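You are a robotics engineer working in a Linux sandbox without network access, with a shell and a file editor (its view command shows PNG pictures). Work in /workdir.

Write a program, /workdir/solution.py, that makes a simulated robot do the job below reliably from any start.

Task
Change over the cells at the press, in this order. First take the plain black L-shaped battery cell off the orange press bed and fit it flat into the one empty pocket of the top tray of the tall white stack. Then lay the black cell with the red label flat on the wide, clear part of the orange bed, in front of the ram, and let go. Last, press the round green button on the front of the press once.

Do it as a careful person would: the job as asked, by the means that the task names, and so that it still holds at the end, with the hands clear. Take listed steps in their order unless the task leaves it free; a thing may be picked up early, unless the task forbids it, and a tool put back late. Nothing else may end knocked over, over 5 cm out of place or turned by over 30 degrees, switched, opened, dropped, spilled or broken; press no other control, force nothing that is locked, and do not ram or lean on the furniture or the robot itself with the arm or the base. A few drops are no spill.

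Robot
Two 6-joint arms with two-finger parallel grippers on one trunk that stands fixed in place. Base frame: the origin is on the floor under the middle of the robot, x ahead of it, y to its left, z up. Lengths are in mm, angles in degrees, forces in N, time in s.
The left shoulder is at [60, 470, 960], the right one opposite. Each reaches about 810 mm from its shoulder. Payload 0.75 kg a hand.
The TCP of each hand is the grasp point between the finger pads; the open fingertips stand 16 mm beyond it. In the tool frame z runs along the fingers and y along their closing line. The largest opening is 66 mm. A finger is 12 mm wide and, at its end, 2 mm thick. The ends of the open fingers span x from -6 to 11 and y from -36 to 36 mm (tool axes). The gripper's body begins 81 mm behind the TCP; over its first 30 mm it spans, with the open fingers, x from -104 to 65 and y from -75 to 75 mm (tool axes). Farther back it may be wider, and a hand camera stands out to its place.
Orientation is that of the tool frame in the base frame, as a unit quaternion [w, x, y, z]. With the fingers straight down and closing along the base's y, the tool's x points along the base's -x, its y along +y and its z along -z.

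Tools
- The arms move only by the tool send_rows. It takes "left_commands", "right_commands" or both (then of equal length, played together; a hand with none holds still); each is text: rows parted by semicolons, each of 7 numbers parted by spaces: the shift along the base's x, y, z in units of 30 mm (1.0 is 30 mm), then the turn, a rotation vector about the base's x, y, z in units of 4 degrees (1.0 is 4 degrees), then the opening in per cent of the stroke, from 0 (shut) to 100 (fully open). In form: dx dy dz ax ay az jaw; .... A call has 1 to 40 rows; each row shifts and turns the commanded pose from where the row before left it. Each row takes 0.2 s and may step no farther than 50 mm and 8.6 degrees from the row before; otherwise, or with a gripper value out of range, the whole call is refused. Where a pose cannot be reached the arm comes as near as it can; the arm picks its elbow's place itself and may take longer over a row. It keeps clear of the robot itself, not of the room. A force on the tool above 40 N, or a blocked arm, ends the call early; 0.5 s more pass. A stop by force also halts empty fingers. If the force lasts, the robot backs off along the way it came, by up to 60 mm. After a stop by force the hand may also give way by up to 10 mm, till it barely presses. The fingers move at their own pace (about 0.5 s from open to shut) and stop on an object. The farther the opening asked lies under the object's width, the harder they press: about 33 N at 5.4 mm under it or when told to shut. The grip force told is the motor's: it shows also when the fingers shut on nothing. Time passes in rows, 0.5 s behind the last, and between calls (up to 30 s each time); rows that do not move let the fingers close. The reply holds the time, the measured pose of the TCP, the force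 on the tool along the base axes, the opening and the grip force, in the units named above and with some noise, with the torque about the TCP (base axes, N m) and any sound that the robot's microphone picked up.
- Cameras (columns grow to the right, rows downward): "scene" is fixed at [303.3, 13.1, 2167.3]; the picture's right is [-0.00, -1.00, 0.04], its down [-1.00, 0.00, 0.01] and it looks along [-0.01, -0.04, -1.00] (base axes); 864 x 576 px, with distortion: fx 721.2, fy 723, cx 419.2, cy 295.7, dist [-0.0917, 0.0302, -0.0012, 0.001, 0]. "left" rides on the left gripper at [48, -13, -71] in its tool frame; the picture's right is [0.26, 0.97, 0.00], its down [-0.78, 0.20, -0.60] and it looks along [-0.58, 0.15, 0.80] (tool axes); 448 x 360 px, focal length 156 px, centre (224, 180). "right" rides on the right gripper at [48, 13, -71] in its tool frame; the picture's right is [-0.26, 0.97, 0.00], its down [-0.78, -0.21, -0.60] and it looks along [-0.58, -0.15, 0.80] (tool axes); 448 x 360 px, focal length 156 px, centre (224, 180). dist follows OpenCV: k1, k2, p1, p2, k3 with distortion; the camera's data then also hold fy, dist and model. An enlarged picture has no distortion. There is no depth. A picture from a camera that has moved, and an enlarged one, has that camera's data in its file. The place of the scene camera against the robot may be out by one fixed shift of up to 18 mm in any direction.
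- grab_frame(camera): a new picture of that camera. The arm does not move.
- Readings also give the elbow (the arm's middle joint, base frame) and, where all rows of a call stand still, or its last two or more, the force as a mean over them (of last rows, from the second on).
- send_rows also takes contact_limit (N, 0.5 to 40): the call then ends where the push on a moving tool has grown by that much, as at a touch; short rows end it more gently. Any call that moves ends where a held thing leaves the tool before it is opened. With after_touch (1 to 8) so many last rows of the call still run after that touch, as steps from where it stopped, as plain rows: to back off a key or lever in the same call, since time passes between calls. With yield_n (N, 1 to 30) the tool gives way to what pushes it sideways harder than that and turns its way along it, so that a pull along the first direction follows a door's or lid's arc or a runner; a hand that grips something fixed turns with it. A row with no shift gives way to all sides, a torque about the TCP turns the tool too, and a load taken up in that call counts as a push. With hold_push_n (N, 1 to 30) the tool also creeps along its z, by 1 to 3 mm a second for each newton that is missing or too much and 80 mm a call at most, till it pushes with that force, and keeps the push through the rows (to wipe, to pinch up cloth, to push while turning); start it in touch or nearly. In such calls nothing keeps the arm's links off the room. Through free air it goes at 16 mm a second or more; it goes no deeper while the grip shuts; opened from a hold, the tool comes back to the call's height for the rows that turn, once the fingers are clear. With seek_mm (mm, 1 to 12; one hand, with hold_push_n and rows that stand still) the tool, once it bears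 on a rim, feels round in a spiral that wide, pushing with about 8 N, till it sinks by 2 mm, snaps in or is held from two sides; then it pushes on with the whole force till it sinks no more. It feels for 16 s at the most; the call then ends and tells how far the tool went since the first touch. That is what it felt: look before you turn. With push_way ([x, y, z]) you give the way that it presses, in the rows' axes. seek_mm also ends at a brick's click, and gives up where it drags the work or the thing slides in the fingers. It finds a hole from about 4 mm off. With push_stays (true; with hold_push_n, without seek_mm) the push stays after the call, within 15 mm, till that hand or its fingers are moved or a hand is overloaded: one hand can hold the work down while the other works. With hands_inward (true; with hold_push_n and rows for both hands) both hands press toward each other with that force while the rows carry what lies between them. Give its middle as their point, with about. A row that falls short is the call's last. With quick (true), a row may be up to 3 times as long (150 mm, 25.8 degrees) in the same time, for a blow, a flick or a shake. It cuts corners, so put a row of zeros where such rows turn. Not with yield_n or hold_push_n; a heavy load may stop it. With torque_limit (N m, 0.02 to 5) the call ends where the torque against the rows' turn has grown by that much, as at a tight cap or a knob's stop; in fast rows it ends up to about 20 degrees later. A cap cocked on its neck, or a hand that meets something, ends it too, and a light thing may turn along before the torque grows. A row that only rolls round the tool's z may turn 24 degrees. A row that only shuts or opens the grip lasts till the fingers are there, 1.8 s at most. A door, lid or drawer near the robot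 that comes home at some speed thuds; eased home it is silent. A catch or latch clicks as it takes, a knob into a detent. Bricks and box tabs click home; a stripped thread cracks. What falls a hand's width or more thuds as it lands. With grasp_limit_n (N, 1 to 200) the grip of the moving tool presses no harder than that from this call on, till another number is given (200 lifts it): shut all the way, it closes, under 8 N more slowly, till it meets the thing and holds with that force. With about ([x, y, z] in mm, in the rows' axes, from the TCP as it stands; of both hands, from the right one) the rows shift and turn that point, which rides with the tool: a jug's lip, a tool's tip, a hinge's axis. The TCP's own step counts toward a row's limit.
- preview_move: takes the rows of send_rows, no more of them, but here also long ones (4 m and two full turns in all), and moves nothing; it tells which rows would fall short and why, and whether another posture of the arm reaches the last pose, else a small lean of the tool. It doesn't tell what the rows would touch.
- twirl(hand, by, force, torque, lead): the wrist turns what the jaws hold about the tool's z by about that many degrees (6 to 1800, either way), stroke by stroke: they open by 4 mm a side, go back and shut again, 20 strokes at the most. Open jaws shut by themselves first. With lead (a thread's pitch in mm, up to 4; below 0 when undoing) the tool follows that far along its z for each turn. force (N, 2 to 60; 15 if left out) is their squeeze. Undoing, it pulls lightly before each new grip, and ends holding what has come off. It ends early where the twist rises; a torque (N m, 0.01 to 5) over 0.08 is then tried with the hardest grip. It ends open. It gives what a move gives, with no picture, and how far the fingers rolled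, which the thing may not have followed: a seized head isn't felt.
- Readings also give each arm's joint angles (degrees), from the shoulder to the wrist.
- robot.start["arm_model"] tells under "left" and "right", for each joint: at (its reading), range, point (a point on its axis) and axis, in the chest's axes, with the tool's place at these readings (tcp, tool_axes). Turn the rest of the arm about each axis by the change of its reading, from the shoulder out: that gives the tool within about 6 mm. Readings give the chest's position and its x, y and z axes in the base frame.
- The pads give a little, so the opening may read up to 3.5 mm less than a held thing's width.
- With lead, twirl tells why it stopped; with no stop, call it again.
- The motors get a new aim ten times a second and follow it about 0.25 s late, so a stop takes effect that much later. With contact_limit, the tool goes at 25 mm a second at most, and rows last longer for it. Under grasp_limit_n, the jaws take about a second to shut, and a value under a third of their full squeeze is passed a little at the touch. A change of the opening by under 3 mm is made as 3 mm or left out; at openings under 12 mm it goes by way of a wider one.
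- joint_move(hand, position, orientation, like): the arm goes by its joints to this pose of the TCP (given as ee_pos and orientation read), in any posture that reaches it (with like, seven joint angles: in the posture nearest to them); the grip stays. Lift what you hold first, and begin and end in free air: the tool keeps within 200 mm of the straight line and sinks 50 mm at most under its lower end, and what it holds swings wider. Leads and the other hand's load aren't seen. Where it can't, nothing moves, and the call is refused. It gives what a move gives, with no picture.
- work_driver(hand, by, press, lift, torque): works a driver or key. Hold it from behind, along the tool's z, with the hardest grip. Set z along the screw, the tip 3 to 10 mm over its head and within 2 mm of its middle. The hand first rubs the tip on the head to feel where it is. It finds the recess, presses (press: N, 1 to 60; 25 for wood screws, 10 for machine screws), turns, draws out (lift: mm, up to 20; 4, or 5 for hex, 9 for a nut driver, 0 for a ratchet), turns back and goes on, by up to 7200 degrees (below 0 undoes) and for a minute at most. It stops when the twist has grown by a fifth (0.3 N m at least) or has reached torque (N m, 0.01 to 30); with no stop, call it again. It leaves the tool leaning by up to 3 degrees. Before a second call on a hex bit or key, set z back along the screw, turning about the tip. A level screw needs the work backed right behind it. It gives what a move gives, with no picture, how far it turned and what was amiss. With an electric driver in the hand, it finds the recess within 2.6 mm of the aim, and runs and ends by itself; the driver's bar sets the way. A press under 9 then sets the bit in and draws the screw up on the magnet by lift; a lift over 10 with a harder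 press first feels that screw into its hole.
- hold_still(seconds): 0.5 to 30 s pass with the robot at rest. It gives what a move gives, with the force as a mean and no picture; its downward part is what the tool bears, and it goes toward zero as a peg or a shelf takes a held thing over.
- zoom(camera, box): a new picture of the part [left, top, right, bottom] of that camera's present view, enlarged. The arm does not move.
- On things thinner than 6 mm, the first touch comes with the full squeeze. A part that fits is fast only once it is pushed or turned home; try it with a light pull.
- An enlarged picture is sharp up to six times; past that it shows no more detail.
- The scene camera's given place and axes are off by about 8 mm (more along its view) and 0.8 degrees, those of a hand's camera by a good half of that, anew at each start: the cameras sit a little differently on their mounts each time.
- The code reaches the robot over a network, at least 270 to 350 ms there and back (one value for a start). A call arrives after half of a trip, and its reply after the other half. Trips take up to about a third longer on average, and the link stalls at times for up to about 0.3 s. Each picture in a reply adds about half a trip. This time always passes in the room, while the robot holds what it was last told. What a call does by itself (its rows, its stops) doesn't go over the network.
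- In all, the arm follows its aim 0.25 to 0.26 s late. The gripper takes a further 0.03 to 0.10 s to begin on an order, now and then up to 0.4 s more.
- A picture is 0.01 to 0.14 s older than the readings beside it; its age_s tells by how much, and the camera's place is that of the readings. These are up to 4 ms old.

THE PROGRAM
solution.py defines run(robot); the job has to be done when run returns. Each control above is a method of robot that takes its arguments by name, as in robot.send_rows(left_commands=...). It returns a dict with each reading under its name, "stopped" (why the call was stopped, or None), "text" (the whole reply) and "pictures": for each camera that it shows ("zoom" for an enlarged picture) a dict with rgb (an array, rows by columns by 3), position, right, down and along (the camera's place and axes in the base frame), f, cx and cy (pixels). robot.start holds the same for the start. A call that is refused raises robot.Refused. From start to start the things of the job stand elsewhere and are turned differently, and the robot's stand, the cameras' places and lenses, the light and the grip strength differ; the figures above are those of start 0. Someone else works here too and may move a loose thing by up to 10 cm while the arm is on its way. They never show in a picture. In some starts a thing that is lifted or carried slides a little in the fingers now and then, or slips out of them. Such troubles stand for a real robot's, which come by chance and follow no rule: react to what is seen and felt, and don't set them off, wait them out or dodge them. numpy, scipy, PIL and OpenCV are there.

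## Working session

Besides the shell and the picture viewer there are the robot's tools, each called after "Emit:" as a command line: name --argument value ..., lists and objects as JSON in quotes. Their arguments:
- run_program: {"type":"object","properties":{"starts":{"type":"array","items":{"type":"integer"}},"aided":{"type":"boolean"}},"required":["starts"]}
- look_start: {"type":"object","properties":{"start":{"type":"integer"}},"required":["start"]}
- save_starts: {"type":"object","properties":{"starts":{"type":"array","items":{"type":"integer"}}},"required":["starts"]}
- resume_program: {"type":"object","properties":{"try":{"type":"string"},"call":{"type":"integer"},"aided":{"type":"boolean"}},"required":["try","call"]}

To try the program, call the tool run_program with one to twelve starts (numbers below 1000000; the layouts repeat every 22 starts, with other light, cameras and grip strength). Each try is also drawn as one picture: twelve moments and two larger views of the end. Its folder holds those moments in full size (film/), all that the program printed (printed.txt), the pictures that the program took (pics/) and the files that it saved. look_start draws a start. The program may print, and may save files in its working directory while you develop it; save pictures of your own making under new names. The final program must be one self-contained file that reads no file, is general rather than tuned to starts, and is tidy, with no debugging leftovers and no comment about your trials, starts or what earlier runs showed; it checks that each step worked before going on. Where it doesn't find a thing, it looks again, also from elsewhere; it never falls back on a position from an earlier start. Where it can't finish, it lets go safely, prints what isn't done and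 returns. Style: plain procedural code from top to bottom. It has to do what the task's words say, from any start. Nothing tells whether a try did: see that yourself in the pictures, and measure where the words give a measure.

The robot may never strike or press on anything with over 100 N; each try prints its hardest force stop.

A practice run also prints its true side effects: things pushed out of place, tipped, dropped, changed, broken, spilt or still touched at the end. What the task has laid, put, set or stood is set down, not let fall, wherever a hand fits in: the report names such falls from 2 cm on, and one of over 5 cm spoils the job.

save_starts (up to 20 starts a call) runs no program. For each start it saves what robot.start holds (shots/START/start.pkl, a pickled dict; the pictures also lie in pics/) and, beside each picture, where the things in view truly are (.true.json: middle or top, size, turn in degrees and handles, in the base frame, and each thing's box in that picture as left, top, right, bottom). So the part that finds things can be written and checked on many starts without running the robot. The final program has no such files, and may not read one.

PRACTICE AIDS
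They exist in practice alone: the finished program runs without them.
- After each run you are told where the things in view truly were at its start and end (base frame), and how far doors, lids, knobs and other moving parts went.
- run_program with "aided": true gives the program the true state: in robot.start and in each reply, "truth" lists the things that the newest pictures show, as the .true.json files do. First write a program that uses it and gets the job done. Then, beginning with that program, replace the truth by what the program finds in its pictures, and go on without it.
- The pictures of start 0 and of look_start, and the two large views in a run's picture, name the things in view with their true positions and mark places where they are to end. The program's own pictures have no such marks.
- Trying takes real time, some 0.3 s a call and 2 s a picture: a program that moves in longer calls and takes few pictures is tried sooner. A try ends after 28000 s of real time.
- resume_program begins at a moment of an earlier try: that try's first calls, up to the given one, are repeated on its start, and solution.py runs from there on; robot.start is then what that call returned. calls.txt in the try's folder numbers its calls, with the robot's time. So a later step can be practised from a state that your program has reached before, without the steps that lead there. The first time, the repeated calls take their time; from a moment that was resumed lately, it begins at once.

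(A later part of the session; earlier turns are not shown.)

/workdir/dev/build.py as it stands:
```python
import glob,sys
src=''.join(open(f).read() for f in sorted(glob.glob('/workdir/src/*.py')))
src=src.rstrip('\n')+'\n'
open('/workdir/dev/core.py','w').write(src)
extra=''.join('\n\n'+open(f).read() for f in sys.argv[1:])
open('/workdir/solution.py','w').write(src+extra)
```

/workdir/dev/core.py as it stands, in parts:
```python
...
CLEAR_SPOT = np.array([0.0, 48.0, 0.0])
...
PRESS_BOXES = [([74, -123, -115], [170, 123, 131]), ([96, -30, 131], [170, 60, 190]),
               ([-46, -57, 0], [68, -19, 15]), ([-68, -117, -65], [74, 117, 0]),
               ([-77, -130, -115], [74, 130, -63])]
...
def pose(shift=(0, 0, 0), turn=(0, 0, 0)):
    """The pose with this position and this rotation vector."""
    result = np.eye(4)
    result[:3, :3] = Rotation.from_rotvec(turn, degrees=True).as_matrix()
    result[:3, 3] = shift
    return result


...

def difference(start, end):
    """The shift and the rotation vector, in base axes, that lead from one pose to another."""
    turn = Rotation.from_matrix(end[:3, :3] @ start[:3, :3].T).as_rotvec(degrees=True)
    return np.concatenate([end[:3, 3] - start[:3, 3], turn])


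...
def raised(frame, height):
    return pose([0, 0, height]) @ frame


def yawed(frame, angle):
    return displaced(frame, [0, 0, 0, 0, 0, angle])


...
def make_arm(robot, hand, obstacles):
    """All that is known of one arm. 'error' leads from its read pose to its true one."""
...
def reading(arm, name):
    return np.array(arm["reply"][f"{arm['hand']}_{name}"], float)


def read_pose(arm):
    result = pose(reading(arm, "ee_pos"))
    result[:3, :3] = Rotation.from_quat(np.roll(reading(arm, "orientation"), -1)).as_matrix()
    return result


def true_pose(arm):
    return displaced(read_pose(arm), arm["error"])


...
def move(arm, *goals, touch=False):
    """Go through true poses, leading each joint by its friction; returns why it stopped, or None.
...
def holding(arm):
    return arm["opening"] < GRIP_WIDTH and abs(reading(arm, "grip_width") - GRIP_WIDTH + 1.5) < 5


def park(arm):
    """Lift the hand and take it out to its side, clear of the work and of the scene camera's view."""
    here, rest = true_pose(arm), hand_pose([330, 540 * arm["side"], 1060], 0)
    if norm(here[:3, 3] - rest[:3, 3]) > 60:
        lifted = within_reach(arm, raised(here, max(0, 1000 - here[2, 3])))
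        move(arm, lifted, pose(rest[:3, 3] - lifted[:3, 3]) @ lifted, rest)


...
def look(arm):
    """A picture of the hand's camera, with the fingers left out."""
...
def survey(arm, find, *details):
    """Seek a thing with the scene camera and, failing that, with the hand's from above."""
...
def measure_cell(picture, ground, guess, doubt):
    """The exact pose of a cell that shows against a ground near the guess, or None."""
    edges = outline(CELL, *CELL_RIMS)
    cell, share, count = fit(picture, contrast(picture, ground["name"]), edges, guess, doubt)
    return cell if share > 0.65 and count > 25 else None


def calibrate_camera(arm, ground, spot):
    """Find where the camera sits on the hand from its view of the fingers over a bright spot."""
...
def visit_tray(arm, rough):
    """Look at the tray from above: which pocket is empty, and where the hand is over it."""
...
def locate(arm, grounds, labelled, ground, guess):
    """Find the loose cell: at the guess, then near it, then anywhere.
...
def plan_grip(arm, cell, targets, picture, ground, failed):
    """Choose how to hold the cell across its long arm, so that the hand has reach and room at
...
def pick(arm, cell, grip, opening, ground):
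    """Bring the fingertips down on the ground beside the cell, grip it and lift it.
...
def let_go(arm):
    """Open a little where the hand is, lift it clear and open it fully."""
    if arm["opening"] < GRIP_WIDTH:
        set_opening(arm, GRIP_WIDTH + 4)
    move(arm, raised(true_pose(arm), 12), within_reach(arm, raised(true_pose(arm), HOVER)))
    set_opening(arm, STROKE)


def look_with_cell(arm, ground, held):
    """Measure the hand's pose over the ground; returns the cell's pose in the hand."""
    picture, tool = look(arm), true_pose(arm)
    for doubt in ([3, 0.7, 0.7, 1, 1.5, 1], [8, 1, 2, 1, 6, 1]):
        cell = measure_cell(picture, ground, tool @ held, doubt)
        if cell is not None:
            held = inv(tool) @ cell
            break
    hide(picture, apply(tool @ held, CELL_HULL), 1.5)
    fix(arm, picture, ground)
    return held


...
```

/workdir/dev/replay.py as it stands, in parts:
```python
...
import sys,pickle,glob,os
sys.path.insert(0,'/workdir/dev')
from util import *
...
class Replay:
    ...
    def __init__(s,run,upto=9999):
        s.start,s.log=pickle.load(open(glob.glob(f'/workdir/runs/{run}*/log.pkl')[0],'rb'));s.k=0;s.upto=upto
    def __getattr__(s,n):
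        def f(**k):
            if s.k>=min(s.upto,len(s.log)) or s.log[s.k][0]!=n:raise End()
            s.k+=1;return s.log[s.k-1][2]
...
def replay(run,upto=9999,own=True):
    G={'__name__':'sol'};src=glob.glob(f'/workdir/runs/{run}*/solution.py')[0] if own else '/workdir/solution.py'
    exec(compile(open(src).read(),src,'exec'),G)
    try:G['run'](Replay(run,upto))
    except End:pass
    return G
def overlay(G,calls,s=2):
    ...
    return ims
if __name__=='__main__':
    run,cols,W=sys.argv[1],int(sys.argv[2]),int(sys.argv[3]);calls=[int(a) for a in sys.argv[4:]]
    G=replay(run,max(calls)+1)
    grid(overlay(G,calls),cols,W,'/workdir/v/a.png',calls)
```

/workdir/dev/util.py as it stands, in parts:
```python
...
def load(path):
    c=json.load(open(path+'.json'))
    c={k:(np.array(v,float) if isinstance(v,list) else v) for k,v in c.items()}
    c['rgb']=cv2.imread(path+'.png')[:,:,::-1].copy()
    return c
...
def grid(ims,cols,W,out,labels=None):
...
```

```bash
cd /workdir; python3 - <<'E'
import sys; sys.path.insert(0,'/workdir/dev')
from replay import *
ims=[];lab=[]
for run,calls in (('013_start10',(58,65,100)),('013_start11',(72,76)),('013_start9',(61,)),('013_start12',(49,51)),('013_start5',(76,))):
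    G=replay(run,max(calls)+1)
    calls=[c if G['_LOG'][c-1][0]=='zoom' else c-1 for c in calls]
    ims+=overlay(G,calls); lab+=[run[4:]+':%d'%c for c in calls]
grid(ims,3,600,'/workdir/v/a.png',lab)
E
grep -n "measure_cell\|move@\|set_op\|STOP" runs/013_start10/trace.txt | awk '$2>=98 && $2<=132 || /STOP/' | cut -c1-150; grep -B12 -A3 STOP runs/013_start7/trace.txt | grep -v "fix \|None" | cut -c1-150
```

```text
48: STOP 26 stopped in row 18 left hand: the held thing left the tool; the commanded pose is now the measured one
176: 98 measure_cell [ 374.9 -283.2 758. -90.1 1.1 -1.6] 1.00/100
179: 99 move@268 r [ 362.5 -283.2 796.6 -90.1 1. -22.9] miss [-1.9 -0.9 -0.4 -2. 1.3 -0.1] w 66.1 e120 F [-2. -0. 4.]
195: STOP 110 stopped in row 8 right hand: the held thing left the tool; the commanded pose is now the measured one
227: STOP 129 stopped in row 7 right hand: the held thing left the tool; the commanded pose is now the measured one
 15 measure_cell [416. -4.3 872.6 -95.5 -0.4 0.7] 0.93/93
 16 move@51 l [403.6 -3.1 884.7 -95.5 0.4 8.6] miss [-0.6 1.1 -1.5 0.2 0.4 -0.1] w 48.0 e53 F [ 3. -4. 6.]
 17 measure_cell [416.3 -4.3 873.5 -95.4 0.2 0.6] 0.99/92
 18 move@54 lT [403.9 -3.1 873.7 -95.4 0.9 8.6] miss [-0.1 0.4 2.6 -0. -0. -0.3] w 48.1 e54 F [ 8. -7. 14.]
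 19 measure_cell [416.1 -4.3 873.6 -95.4 0.1 0.4] 1.00/92
 20 move@56 lT [403.6 -3.1 871.8 -95.4 0.8 8.3] miss [-0.3 0.5 4.4 -0.1 -0.2 -0.3] w 48.4 e54 F [-3. 6. 10.]
 21 measure_cell [416. -4.3 873.6 -95.4 -0. 0.5] 1.00/92
 22 move@59 l [403.4 -2.7 876.2 -95.7 0.6 8.5] miss [ 0. 0.1 0.1 -0.1 0.1 0.1] w 48.1 e54 F [-4. 5. 5.]
 23 set_opening@60 0 34.9 32.9
 STOP 24 stopped in row 4 left hand: the held thing left the tool; the commanded pose is now the measured one
 24 move@62 l [403.2 -2.6 911.2 -95.6 0.7 8.5] miss [ 1.8 -1.4 -3.8 0.2 0. 0.2] w 0.0 e48 F [-3. 2. -2.]
 25 set_opening@65 40.0 40.0 0.0
 26 move@67 l [405.1 -3.9 942.5 -95.5 0.7 8.4] miss [ 1. -1.2 -1.9 -0.1 -0.1 -0.2] w 40.0 e41 F [-18. 23. -8.]
--
 78 measure_cell [ 385.3 -354.4 761.2 -90.4 -0. -0.5] 1.00/99
 79 move@183 rT [ 372.8 -354.4 759.4 89.6 -0.1 -8.5] miss [ 0.6 0.5 3.8 0.4 -0.3 0. ] w 46.9 e123 F [-17. -7. 16.]
 80 measure_cell [ 385.4 -354.4 761. -90.3 -0.2 -0.6] 0.99/97
 81 move@185 r [ 373.5 -353.8 763.2 89.7 -0.4 -8.9] miss [ 0. 0. 0.1 -0. 0.2 0. ] w 46.9 e123 F [-6. -3. 10.]
 82 set_opening@187 0 34.9 33.4
 83 move@189 r [ 374.4 -353.8 798.5 89.8 -0.5 -8.9] miss [-0.7 1. 0.2 0.1 0.2 0.2] w 34.9 e122 F [ -0. -1. -11.]
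 83 pick True
 84 move@195 r [411.1 -17.4 912.3 90. 0.1 -8.3] miss [ 3.1 0.5 -10.5 -1.1 0. 0. ] w 34.9 e35 F [-18. -22. -4.]
 85 measure_cell [426.7 -17.8 898.8 -90.2 0.5 1. ] 0.78/53
 STOP 86 stopped in row 4 right hand: the force on the tool passed its limit at 40 N the readings are from after the stop; the commanded pose is now t
 86 move@197 r [410.4 -17.5 889.9 90.2 -0.4 -8.2] miss [ 1.8 -1.1 -1.1 -0.7 0.4 0. ] w 34.9 e40 F [-19. -24. -5.]
 87 measure_cell [424.8 -19.3 885.6 -90.1 -0. 1.2] 1.00/68
```

View /workdir/v/a.png

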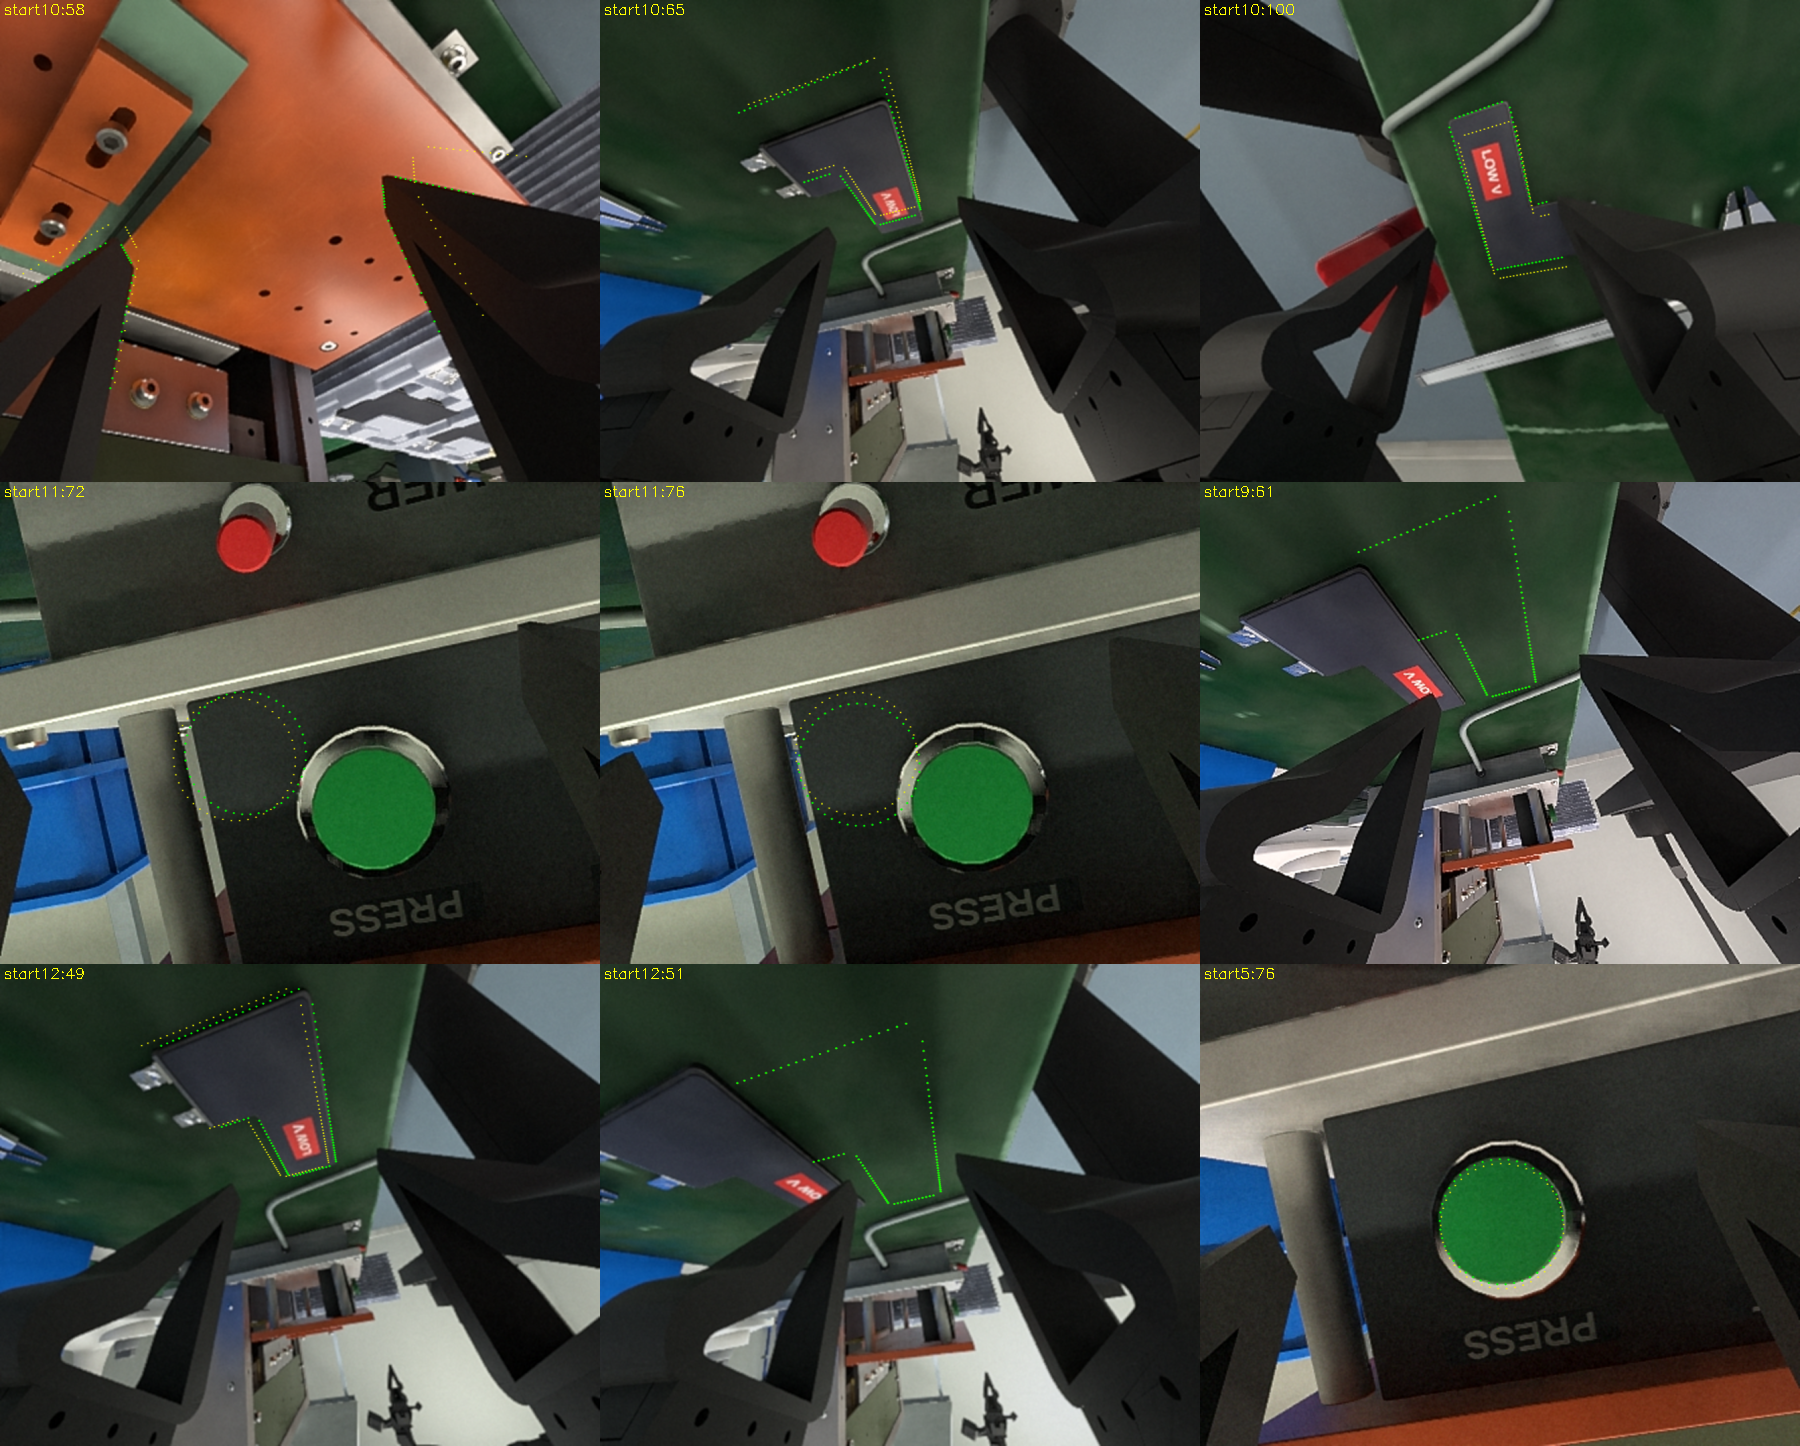

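```bash
cd /workdir; sed -n 179,232p runs/013_start10/trace.txt | grep -v "fix bench\|None" | cut -c1-150; sed -n 24,50p runs/013_start10/trace.txt | grep -v "None" | cut -c1-150; python3 - <<'E'
import sys; sys.path.insert(0,'/workdir/dev')
from replay import *
np.set_printoptions(precision=1,suppress=True,linewidth=200)
for run,c,h in (('013_start10',110,'right'),('013_start10',129,'right'),('013_start10',26,'left'),('013_start7',24,'left'),('012_start9',64,'left')):
    s,log=pickle.load(open(f'/workdir/runs/{run}/log.pkl','rb'))
    for k in (c-2,c-1,c):
        o=log[k-1][2]
        if 'clock' in o and h+'_ee_pos' in o: print(run,k,o['clock'],o[h+'_ee_pos'],o[h+'_grip_width'],o[h+'_gripper_force'],o[h+'_contact_force'])
    rows=np.array([[float(x) for x in r.split()] for r in log[c-1][1][h+'_commands'].split(';')])
    n=int(log[c-1][2]['stopped'].split('row ')[1].split()[0])
    print((rows[max(0,n-8):n,:6]*[30,30,30,4,4,4]).round().astype(int).tolist())
E
```

```text
 99 move@268 r [ 362.5 -283.2 796.6 -90.1 1. -22.9] miss [-1.9 -0.9 -0.4 -2. 1.3 -0.1] w 66.1 e120 F [-2. -0. 4.]
100 measure_cell [ 374.6 -274.4 763.4 -89.2 0.2 -3.6] 1.00/93
101 move@270 r [ 362.1 -274.7 776.7 -89.2 0.4 -24.8] miss [ 0.6 -0.6 0.9 -0. 0.4 -0.1] w 47.9 e121 F [4. 2. 5.]
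102 measure_cell [ 375.6 -273.4 763.6 -89. -0.1 -4. ] 1.00/86
103 move@273 rT [ 363.1 -273.8 764.9 -89.  0.2 -25.2] miss [-0. 0.5 1.5 0.1 -0. 0.2] w 47.6 e122 F [ 4. -3. 12.]
104 measure_cell [ 375.7 -273.7 763.5 -89.1 -0.4 -4.2] 1.00/86
105 move@276 rT [ 363.1 -274.1 762.7 -89.1 -0. -25.3] miss [ 0.8 0.7 4. 0.4 -0.3 -0.3] w 48.6 e122 F [ 6. -4. 20.]
106 measure_cell [ 376. -273.5 763.8 -89. -0.4 -4.2] 1.00/86
107 move@278 r [ 364.1 -273.3 766.8 -89.4 -0.4 -25.7] miss [-0.5 0. 0. 0. -0.1 -0.4] w 47.9 e122 F [ 7. -1. 8.]
108 set_opening@280 0 34.6 33.0
109 move@282 r [ 361.1 -272.7 801.6 -89.6 -0.5 -25.7] miss [ 2.2 0.4 0.4 -0. -0.4 0.1] w 34.6 e122 F [ -4. -0. -11.]
109 pick True
 STOP 110 stopped in row 8 right hand: the held thing left the tool; the commanded pose is now the measured one
110 move@286 r [404.7 48.6 913.1 -90.7 -0.6 -21.9] miss [ -34.2 -265.1 -4.3 3.6 -0.3 1.6] w 0.0 e109 F [4. 0. 1.]
111 set_opening@287 40.0 39.9 0.0
112 move@290 r [ 370.2 -215.7 944.4 -89.2 -0.3 -25.2] miss [ 0.3 -0.8 -0.2 0.1 0.2 0.2] w 39.9 e105 F [ -2. -1. -10.]
113 set_opening@291 66.0 66.1 0.1
113 put False
114 move@300 r [ 330. -540. 1060. -0. -0. -0.] miss [ 1.1 1.6 1.7 1.3 1.2 -0.2] w 66.1 e97 F [13. -4. 8.]
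115 measure_cell [ 429.2 -260.8 755.3 -102.9 -0.7 -5.2] 1.00/100
115 match_cell bench [ 429.2 -260.8 755.3 -102.9 -0.7 -5.2] 0.77
116 move@308 r [ 404.5 -274.8 861.6 29.6 -12.9 -7.3] miss [-2.7 -3.4 -4.7 -0.5 0.5 0.1] w 66.1 e114 F [4. 2. 6.]
117 measure_cell [ 417.5 -258.6 761.4 -104.5 -0.7 -5.5] 1.00/100
117 match_cell bench [ 417.5 -258.6 761.4 -104.5 -0.7 -5.5] 0.81
117 plan_grip 3.6 48.0 [417. 48. 875. -90. 0. 0.] 0 -22 0
118 move@317 r [ 405.4 -255.8 799.9 -104.5 -6. -25.8] miss [-1.8 0.3 -0.3 -1.7 2.1 0.1] w 66.1 e115 F [5. 1. 7.]
119 measure_cell [ 417.4 -249.9 766.2 -103.3 -1. -8. ] 0.99/94
120 move@320 r [ 405.2 -247.5 779.7 -103.3 -5.9 -28.1] miss [ 0.6 -0.5 0.2 -0.1 -0.4 -0.2] w 47.9 e117 F [2. 1. 6.]
121 measure_cell [ 418.5 -248.1 767.4 -103.4 -2. -8.5] 0.99/86
122 move@322 rT [ 406.3 -245.7 768.7 -103.4 -6.8 -28.5] miss [-1. 1.8 1. -0.2 0.3 0.3] w 47.9 e117 F [4. 2. 5.]
123 measure_cell [ 418.5 -248.9 766.7 -103.3 -2.3 -8.5] 0.99/85
124 move@325 rT [ 406.2 -246.5 765.9 -103.3 -7. -28.5] miss [-0.7 1.2 0.9 0.2 0.4 0.2] w 47.9 e117 F [4. 2. 9.]
125 measure_cell [ 418.8 -248.9 767.1 -103.3 -2. -8.3] 0.98/84
126 move@328 r [ 405.4 -245.2 766.9 -103.1 -6.5 -28.7] miss [ 0. 0. 0. 0.2 -0. -0.1] w 47.9 e117 F [0. 1. 6.]
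127 set_opening@330 0 35.0 32.9
128 move@332 r [ 405.5 -245.4 801.9 -103.2 -6.5 -28.8] miss [ 0. 0.1 1.3 -0.2 -0. 0.1] w 35.0 e117 F [ -2. -0. -10.]
128 pick True
 STOP 129 stopped in row 7 right hand: the held thing left the tool; the commanded pose is now the measured one
129 move@334 r [403.1 48.6 909.7 -89.9 0.3 -21.8] miss [ 1. -294.2 -3.2 6.1 -0.3 -9.6] w 0.0 e108 F [3. 0. 1.]
130 set_opening@336 40.0 39.9 0.0
131 move@338 r [ 405.6 -242.9 943.2 -99.5 -4. -27.5] miss [ 0.1 -0.7 -2.1 -0.5 0.2 0.2] w 39.9 e105 F [-1. 0. -9.]
132 set_opening@340 66.0 66.1 0.2
132 put False
 11 move@43 l [390.6 88.3 972.7 -49.1 -9.7 11.2] miss [-6.1 -1.2 -8.4 0.4 0.2 0.1] w 66.1 e81 F [ 0. -0. 6.]
 12 fix bed True [-0.8 8.7 -2.1 3.4 2.5 0.5] 0.94/208
 12 measure_cell [409.2 66.1 875.6 -15.4 0.9 -0.8] 1.00/100
 12 match_cell bed [409.2 66.1 875.6 -15.4 0.9 -0.8] 0.85
 12 plan_grip 0.1 48.0 [416.2 247. 860. -88. 0. 0. ] 180 0 0
 13 move@52 l [405.9 54. 911.9 164.6 0.9 -0.8] miss [ 3.2 3.8 -5.7 2. 3.3 -0.1] w 66.1 e50 F [ 6. -6. 6.]
 14 fix bed True [-2.8 9. -1.1 3.3 1.2 0.8] 1.00/104
 14 measure_cell [408.4 65.9 872.6 -15.7 1.4 0. ] 1.00/100
 15 move@55 l [405. 53.8 884.2 164.3 1.4 0. ] miss [-0.5 -0.9 0.9 -0. -0.1 0.1] w 47.9 e57 F [ 19. -21. -0.]
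 16 fix bed True [-3.1 9.1 -1.9 3.3 1. 0.7] 1.00/75
 16 measure_cell [408.5 65.8 873.1 -15.7 1.1 0.3] 1.00/100
 17 move@57 lT [405.2 53.7 872.7 164.3 1.1 0.3] miss [-1.2 0. 2.9 0.1 -0.1 0. ] w 47.9 e59 F [-1. 0. 4.]
 18 fix bed True [-3.6 9.1 -1.8 3.2 1. 0.7] 1.00/65
 18 measure_cell [408.2 65.9 873.1 -15.5 0.9 0.7] 1.00/100
 19 move@60 lT [404.9 53.9 870.8 164.5 0.9 0.7] miss [-1.7 -0.1 4. -0.2 -0.2 -0. ] w 47.9 e60 F [ 10. -14. 12.]
 20 fix bed True [-3.6 9.4 -1.8 3.1 1.1 0.6] 1.00/66
 20 measure_cell [408.1 66. 873. -15.5 0.9 0.7] 1.00/100
 21 move@63 lT [404.8 54. 868.7 164.5 0.9 0.7] miss [-0.4 -0.3 6.1 -0.5 -0.4 0.1] w 47.9 e60 F [-3. 2. 7.]
 22 fix bed True [-3.7 9.3 -1.9 3.1 1. 0.6] 1.00/65
 22 measure_cell [408.1 66.1 872.9 -15.5 1. 0.7] 1.00/100
 23 move@66 l [404.5 53.5 874.7 164.5 0.4 1.1] miss [0. 0. 0.1 0. 0. 0. ] w 47.9 e60 F [ 3. -4. 3.]
 24 set_opening@68 0 35.0 33.2
 25 move@70 l [404.7 53.9 909.8 164.5 0.4 1.1] miss [ 1.1 -1.2 -0.9 0. -0. 0.2] w 35.0 e55 F [ 2. -3. -8.]
 25 pick True
 STOP 26 stopped in row 18 left hand: the held thing left the tool; the commanded pose is now the measured one
 26 move@75 l [403. 246.7 896.7 92. 0.3 0.7] miss [ -2.6 -0.8 23.3 -0.2 -3.4 122.9] w 0.0 e97 F [ 0. 0. -0.]
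 27 set_opening@77 40.0 39.9 0.1
013_start10 108 280.2 [376.0, -294.6, 778.3] 34.6 33.0 [2.0, -2.2, 8.5]
013_start10 109 282.5 [378.2, -294.2, 813.7] 34.6 32.5 [-3.6, -0.3, -10.6]
013_start10 110 285.7 [385.3, -237.4, 921.2] 0.0 25.8 [4.0, 0.4, 0.9]
[[0, 0, 22, 0, 0, 0], [0, 0, 22, 0, 0, 0], [-1, 0, 22, 0, 0, 0], [-1, 0, 22, 0, 0, 0], [-1, 0, 22, 0, 0, 0], [2, 27, -13, -1, 2, 0], [3, 25, 0, 0, 0, 0], [3, 25, 0, 0, 0, 0]]
013_start10 127 329.5 [418.1, -267.9, 777.8] 35.0 32.9 [-0.1, 0.5, 4.8]
013_start10 128 331.8 [418.1, -267.8, 814.1] 35.0 33.6 [-2.0, -0.2, -10.4]
013_start10 129 334.5 [419.2, -266.5, 918.9] 0.0 26.2 [2.6, 0.4, 0.8]
[[0, 0, 22, 0, 0, 0], [0, 0, 22, 0, 0, 0], [0, 0, 22, 0, 0, 0], [0, 0, 22, 0, 0, 0], [0, 0, 22, 0, 0, 0], [-2, 2, -15, -3, 2, 4], [0, 0, 0, -2, 0, 3]]
013_start10 24 67.5 [405.6, 45.7, 892.7] 35.0 33.2 [2.5, -3.1, 2.1]
013_start10 25 69.8 [406.7, 44.5, 926.8] 35.0 32.5 [2.2, -3.4, -7.5]
013_start10 26 75.0 [413.8, 247.1, 937.7] 0.0 24.0 [0.1, 0.1, -0.1]
[[-1, -2, 0, 0, 0, 7], [0, 0, 0, 0, 0, 7], [0, 0, 0, 0, 0, 7], [0, 0, 0, 0, 0, 7], [0, 0, 0, 0, 0, 7], [2, -1, 0, 0, 0, 7], [0, 0, -9, 1, 1, 7], [0, 0, -2, 0, 0, 7]]
013_start7 22 58.9 [404.8, 13.3, 893.2] 48.1 0.9 [-3.5, 5.0, 5.0]
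013_start7 23 60.5 [404.6, 13.3, 893.1] 34.9 32.9 [-1.2, 0.6, 6.9]
013_start7 24 62.5 [406.4, 11.9, 924.3] 0.0 22.7 [-2.6, 2.5, -1.8]
[[3, -3, 43, -2, -2, 0], [0, 0, 8, 0, 0, 0], [0, 0, 5, 0, 0, 0], [0, 0, 3, 0, 0, 0]]
012_start9 62 119.0 [434.8, 72.2, 890.3] 35.0 33.1 [6.7, -15.4, 15.2]
012_start9 63 121.4 [438.1, 69.8, 924.3] 34.8 33.2 [-0.1, 1.1, -7.9]
012_start9 64 124.5 [433.2, 229.8, 930.7] 0.0 23.2 [-5.4, 5.5, -2.7]
[[0, 0, 0, 0, 0, 0], [0, 26, -5, 0, 0, 0], [-1, 23, 0, 0, 0, 0], [-1, 23, 0, 0, 0, 0], [-1, 23, 0, 0, 0, 0], [-1, 23, 0, 0, 0, 0], [-1, 23, 0, 0, 0, 0], [-1, 23, 0, 0, 0, 0]]
```

```bash
cd /workdir; cat > solution.py <<'E'
def run(robot):
    def show(t, r): print(t, r['clock'], r['right_ee_pos'], r['right_grip_width'], r['stopped'])
    show('hold', robot.hold_still(seconds=10))
    for k in range(3):
        r = robot.send_rows(right_commands=';'.join(['0 0 0.15 0 0 0 0'] * 8)); show('up', r)
        if r['stopped']: return
    for k in range(6):
        r = robot.send_rows(right_commands=';'.join(['0 0.15 0 0 0 0 0'] * 8)); show('across', r)
        if r['stopped']: return
    for k in range(6):
        r = robot.send_rows(right_commands=';'.join(['0 %g 0 0 0 0 0' % (0.9 if k % 2 else -0.9)] * 8)); show('fast', r)
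        if r['stopped']: return
E
```

```text
(no output)
```

Emit:
resume_program --try "013_start10" --call 128

```text
start 10: the program ran to its end; ended at 348 s after 3 calls; force stops 0; side effects: cell spare was dropped, not set down; picture: runs/014_start10/film.png
truly, at the start (base frame, mm): battery cell middle [417.0, 66.0, 877.0], turned -15.0 degrees; top tray middle right pocket top [429.0, 251.0, 860.0], turned -89.0 degrees; red-flagged battery cell middle [390.0, -290.0, 762.0], turned -90.0 degrees; orange press bed top [425.0, 48.0, 875.0], turned -90.0 degrees; green press button middle [368.0, -60.0, 836.0], slid to -0.0 (shut 0.0, open 3.0); cell tabs middle [368.0, 219.0, 863.0], turned to 12.7 degrees (shut 0.0, open 20.0); cell tabs middle [457.0, 93.0, 878.0], turned to 18.0 degrees (shut 0.0, open 20.0); battery cell middle [330.0, 249.0, 862.0], turned -89.0 degrees; press ram middle [529.0, 0.0, 931.0], slid to 0.0 (shut 0.0, open 10.0); cell tray middle [426.0, 313.0, 861.0], turned -89.0 degrees; cell tabs middle [364.0, 343.0, 863.0], turned to 17.4 degrees (shut 0.0, open 20.0); cell tray middle [426.0, 313.0, 852.0], turned -89.0 degrees; battery cell middle [527.0, 253.0, 862.0], turned -89.0 degrees; cell tray middle [426.0, 313.0, 842.0], turned -89.0 degrees; cell tray middle [426.0, 313.0, 833.0], turned -89.0 degrees; battery cell middle [327.0, 373.0, 862.0], turned -88.0 degrees
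truly, at the end (base frame, mm): battery cell middle [428.0, 250.0, 862.0], turned -89.0 degrees; top tray middle right pocket top [430.0, 251.0, 860.0], turned -89.0 degrees; red-flagged battery cell middle [434.0, -260.0, 766.0], turned -104.0 degrees; orange press bed top [425.0, 48.0, 875.0], turned -90.0 degrees; green press button middle [368.0, -60.0, 836.0], slid to -0.0 (shut 0.0, open 3.0); cell tabs middle [463.0, -299.0, 764.0], turned to 9.1 degrees (shut 0.0, open 20.0); caliper slider middle [484.0, -386.0, 769.0], slid to 4.0 (shut 0.0, open 190.0); digital caliper middle [393.0, -389.0, 763.0], turned -167.0 degrees; press power switch middle [348.0, -70.0, 789.0], turned to 22.0 degrees (shut -22.0, open 22.0); battery cell middle [327.0, 373.0, 862.0], turned -88.0 degrees; battery cell middle [426.0, 375.0, 862.0], turned -88.0 degrees; cell tabs middle [365.0, 343.0, 863.0], turned to 17.4 degrees (shut 0.0, open 20.0); press ram middle [529.0, 0.0, 931.0], slid to 0.0 (shut 0.0, open 10.0); parts bin middle [718.0, -294.0, 854.0], turned -90.0 degrees; cell tabs middle [464.0, 345.0, 863.0], turned to 17.3 degrees (shut 0.0, open 20.0); parts bin middle [718.0, -294.0, 792.0], turned -90.0 degrees
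truly, parts that move: green press button slides from 0 (shut) to 3 (open) mm: -0 at the start, -0 to -0 on the way, -0 at the end; cell tabs turns from 0 (shut) to 20 (open) degrees: 12.7 at the start, 12.7 to 12.7 on the way, 12.7 at the end; cell tabs turns from 0 (shut) to 20 (open) degrees: 18 at the start, 18 to 18 on the way, 18 at the end; press ram slides from 0 (shut) to 10 (open) mm: 0 at the start, 0 to 0 on the way, 0 at the end; cell tabs turns from 0 (shut) to 20 (open) degrees: 17.4 at the start, 17.4 to 17.4 on the way, 17.4 at the end; press power switch turns from -22 (shut) to 22 (open) degrees: 22 at the start, 22 to 22 on the way, 22 at the end; cell tabs turns from 0 (shut) to 20 (open) degrees: 17.4 at the start, 17.4 to 17.4 on the way, 17.4 at the end; cell tabs turns from 0 (shut) to 20 (open) degrees: 16.5 at the start, 16.5 to 16.5 on the way, 16.5 at the end
hold 342.7 [420.9, -267.1, 817.5] 35.0 None
up 345.2 [419.2, -268.0, 848.2] 35.0 None
up 348.2 [422.0, -265.9, 881.0] 0.0 stopped in row 7 (right hand): the held thing left the tool; the commanded pose is now the measured one
```

```bash
cd /workdir; cat > dev/t18.py <<'E'
import sys; sys.path.insert(0,'/workdir/dev')
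from replay import *
from concurrent.futures import ProcessPoolExecutor
def one(run):
    G={'__name__':'sol'};src=f'/workdir/runs/{run}/solution.py'
    exec(compile(open(src).read(),src,'exec'),G)
    old=G['look_with_cell'];oldput=G['put'];out=[];st={}
    def put(arm,held,*a):
        st['h']=held;out.append('  put '+arm['hand']);return oldput(arm,held,*a)
    def lwc(arm,ground,held):
        n=len(G['_FITS']);h=old(arm,ground,held)
        d=np.linalg.inv(st['h'])@h
        out.append('   %d %s %s'%(len(G['_LOG']),G['difference'](np.eye(4),d).round(1),['%.2f/%d'%f[4][1:] for f in G['_FITS'][n:]]));return h
    G['put']=put;G['look_with_cell']=lwc
    try:G['run'](Replay(run+'/',9999))
    except End:pass
    return run+'\n'+'\n'.join(out)
if __name__=='__main__':
    with ProcessPoolExecutor(4) as ex:
        for r in ex.map(one,sys.argv[1:]):print(r)
E
sed -i "s#glob.glob(f'/workdir/runs/{run}\*/log.pkl')\[0\]#sorted(glob.glob(f'/workdir/runs/{run.rstrip(chr(47))}*/log.pkl'))[0]#; s#glob.glob(f'/workdir/runs/{run}\*/solution.py')\[0\]#sorted(glob.glob(f'/workdir/runs/{run}*/solution.py'))[0]#" dev/replay.py; nproc; python3 dev/t18.py 013_start9 013_start7 013_start5 013_start4 013_start12 013_start3 2>&1 | grep -v "^Done\|^Not"
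```

```text
2
013_start9
  put left
   25 [-0.6  0.1  0.   0.1  0.2 -0.2] ['0.90/60', '0.74/107']
   27 [-0.5  0.2  0.   0.2  0.3 -0.3] ['0.84/56', '0.74/128']
   29 [-0.6  0.1 -0.   0.6  0.6 -0.5] ['0.82/56', '0.75/134']
   31 [-0.7  0.1 -0.1  0.4  0.4 -0.4] ['0.81/54', '0.75/132']
   33 [-0.8 -0.  -0.1  0.7  0.7 -0.6] ['0.81/55', '0.76/133']
   35 [-0.8 -0.  -0.1  0.7  0.7 -0.6] ['0.48/32', '0.55/38', '0.71/115']
   37 [-0.8 -0.  -0.1  0.7  0.7 -0.6] ['0.48/32', '0.59/39', '0.70/114', '0.78/139']
   39 [-0.8 -0.1 -0.3  1.3 -2.  -1.1] ['0.95/63', '0.81/149']
   41 [-0.6 -0.1 -0.4  1.2 -2.6 -1. ] ['0.87/58', '0.83/153']
   43 [-0.7 -0.1 -0.3  0.6 -1.7 -1. ] ['0.88/58', '0.77/121']
  put right
   79 [ 0.1  0.8 -0.2  0.1 -0.3  0.1] ['0.74/50', '0.97/37']
   81 [ 0.2  0.8 -0.   0.3 -0.5  0.1] ['0.88/60', '1.00/51']
   83 [ 0.2  0.8  0.  -0.1 -0.2  0.1] ['0.99/67', '1.00/50']
013_start7
  put left
   41 [ 0.1  1.   0.1  0.  -0.2 -0.1] ['0.79/56', '0.89/145']
   43 [ 0.1  1.1  0.5  0.3  0.6 -0.4] ['0.80/56', '0.82/149']
   45 [ 0.1  1.1  0.5  0.3  0.6 -0.4] ['0.62/43', '0.62/43', '0.79/138']
  put right
   85 [-0.   0.7 -0.7 -0.5  0.1 -0.2] ['0.78/53', '0.78/40']
   87 [-0.1  0.7 -1.  -0.1 -0.4 -0.4] ['1.00/68', '0.90/64']
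   89 [-0.2  0.7 -1.1 -0.1  0.6 -0.3] ['1.00/68', '0.98/80']
013_start5
  put left
   25 [ 0.   0.7  5.   0.5 -9.8  0.4] ['0.64/42', '0.79/48', '0.87/127']
   27 [ 0.   1.6  3.5  0.7 -6.4  1.2] ['0.58/37', '0.68/44', '0.81/90']
   29 [ 0.2  1.1  2.6  1.2 -5.   0.6] ['0.80/52', '0.84/83']
   31 [ 0.1  1.2  1.6  1.9 -3.3  0.7] ['0.90/60', '0.86/88']
   33 [ 0.2  1.2  0.9  2.2 -2.4  0.6] ['0.80/53', '0.87/91']
   35 [ 0.1  1.1 -0.1  2.1 -2.3  0.4] ['0.91/60', '0.83/64']
  put right
   63 [ 0.2 -0.1 -0.8 -0.1 -0.5  0.1] ['0.73/51', '1.00/39']
   65 [-0.4 -0.1 -0.8  0.3 -0.   0.1] ['0.93/65', '1.00/55']
   67 [-0.2 -0.2 -0.8  0.2  0.6  0. ] ['1.00/70', '1.00/68']
013_start4
  put left
   25 [-0.3 -0.1  0.5  0.2  0.2  0.1] ['0.73/43', '0.85/121']
   27 [-0.1 -0.2  0.5 -0.2  0.2 -0.1] ['0.84/49', '0.84/93']
   29 [-0.1 -0.2  0.5  0.1  0.1 -0.2] ['0.88/51', '0.84/97']
   31 [-0.  -0.2  0.4 -0.   0.2 -0.3] ['0.84/49', '0.81/92']
   33 [-0.2 -0.2  0.5 -0.3  0.1 -0.2] ['0.95/55', '0.80/74']
  put right
   62 [ 0.1  2.1 -0.4 -0.4 -0.3  0.4] ['0.75/50', '0.85/47']
   64 [ 0.1  2.2 -0.5  0.2 -0.7  0.2] ['0.92/61', '0.94/68']
   66 [-0.2  2.2 -0.5 -0.   0.   0.3] ['1.00/67', '0.97/65']
013_start12
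  put left
   25 [-0.   0.2  0.4 -0.1  0.1 -0.1] ['0.75/43', '0.37/62', '0.84/140']
   27 [-0.1  0.2  0.5 -0.1  0.  -0.1] ['0.79/45', '0.80/99']
   29 [-0.1  0.2  0.5 -0.2  0.1 -0.1] ['0.82/47', '0.79/100']
   31 [-0.1  0.2  0.5 -0.2  0.1 -0.1] ['0.82/47', '0.77/98']
   33 [-0.2  0.1  0.6 -0.4  0.3 -0.1] ['0.93/53', '0.79/89']
  put right
   69 [ 0.  0.  0. -0. -0. -0.] ['0.62/41', '0.64/43', '0.96/49']
   71 [ 0.1  1.9 -0.3 -0.  -0.7  0.2] ['0.84/56', '1.00/57']
   73 [ 0.2  2.1 -0.6  0.1 -1.2  0. ] ['0.67/45', '1.00/39']
   75 [-0.2  2.  -0.5  0.5 -0.5 -0.2] ['1.00/67', '1.00/56']
013_start3
  put left
   26 [ 0.  -0.1  0.2 -0.3 -0.2 -0.1] ['0.82/56', '0.80/144']
   28 [-0.   0.   0.3 -0.3 -0.3 -0.2] ['0.76/52', '0.73/131']
   30 [-0.1  0.1  0.5 -0.  -0.6 -0.1] ['0.69/46', '0.74/126']
  put right
   58 [-0.1  0.7 -0.6 -0.3 -0.7  0.3] ['0.75/51', '1.00/38']
   60 [-0.4  0.6 -0.6  0.3 -0.3  0.4] ['0.93/63', '1.00/53']
   62 [-0.5  0.6 -0.6 -0.1  0.6  0.3] ['1.00/68', '1.00/69']
```

```bash
cd /workdir; cat > dev/x3.py <<'E'
def run(robot):
    np.set_printoptions(precision=1, suppress=True, linewidth=200)
    obstacles = []
    arm = make_arm(robot, 'left', obstacles)
    park(arm); park(make_arm(robot, 'right', obstacles))
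    bed = survey(arm, find_bed); obstacles += [(bed['pose'], *b) for b in PRESS_BOXES]
    tray = visit_tray(arm, survey(arm, find_tray)); pocket = tray['pose'] @ pose(tray['pocket'])
    calibrate_camera(arm, tray, pocket[:3, 3])
    spot = yawed(bed['pose'] @ pose(CLEAR_SPOT), -90)
    ground, cell = None, None
    for k in range(6):
        ground, cell, picture = locate(arm, [bed], False, ground, cell)
        if cell is None: print('lost'); return
        cost, grip, opening, target, choice = plan_grip(arm, cell, [spot], picture, ground, [])
        held = pick(arm, cell, grip, opening, ground)
        if held is None: print(k, choice, 'pick failed', reading(arm, 'grip_width')); continue
        t0 = arm['reply']['clock']; dist = 35; last = read_pose(arm); h0 = held; out = []
        for n in range(16):
            move(arm, raised(spot @ pose([(-1) ** n * 12, (-1) ** n * 12, 0]), 20 + 20 * (n % 2)) @ inv(held))
            dist += norm(read_pose(arm)[:3, 3] - last[:3, 3]); last = read_pose(arm)
            if not holding(arm): break
            if n % 3 == 0:
                c = measure_cell(look(arm), bed, true_pose(arm) @ h0, [6, 1, 3, 1, 6, 1])
                out.append(None if c is None else difference(np.eye(4), inv(true_pose(arm) @ h0) @ c)[[0, 2, 4]].round(1).tolist())
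        print(k, choice, 'held' if holding(arm) else 'DROP', 'dist %.0f t %.1f' % (dist, arm['reply']['clock'] - t0), out)
        if holding(arm): put(arm, held, spot, bed)
        else: let_go(arm)
        cell = spot
E
python3 dev/build.py dev/x3.py
```

```text
(no output)
```

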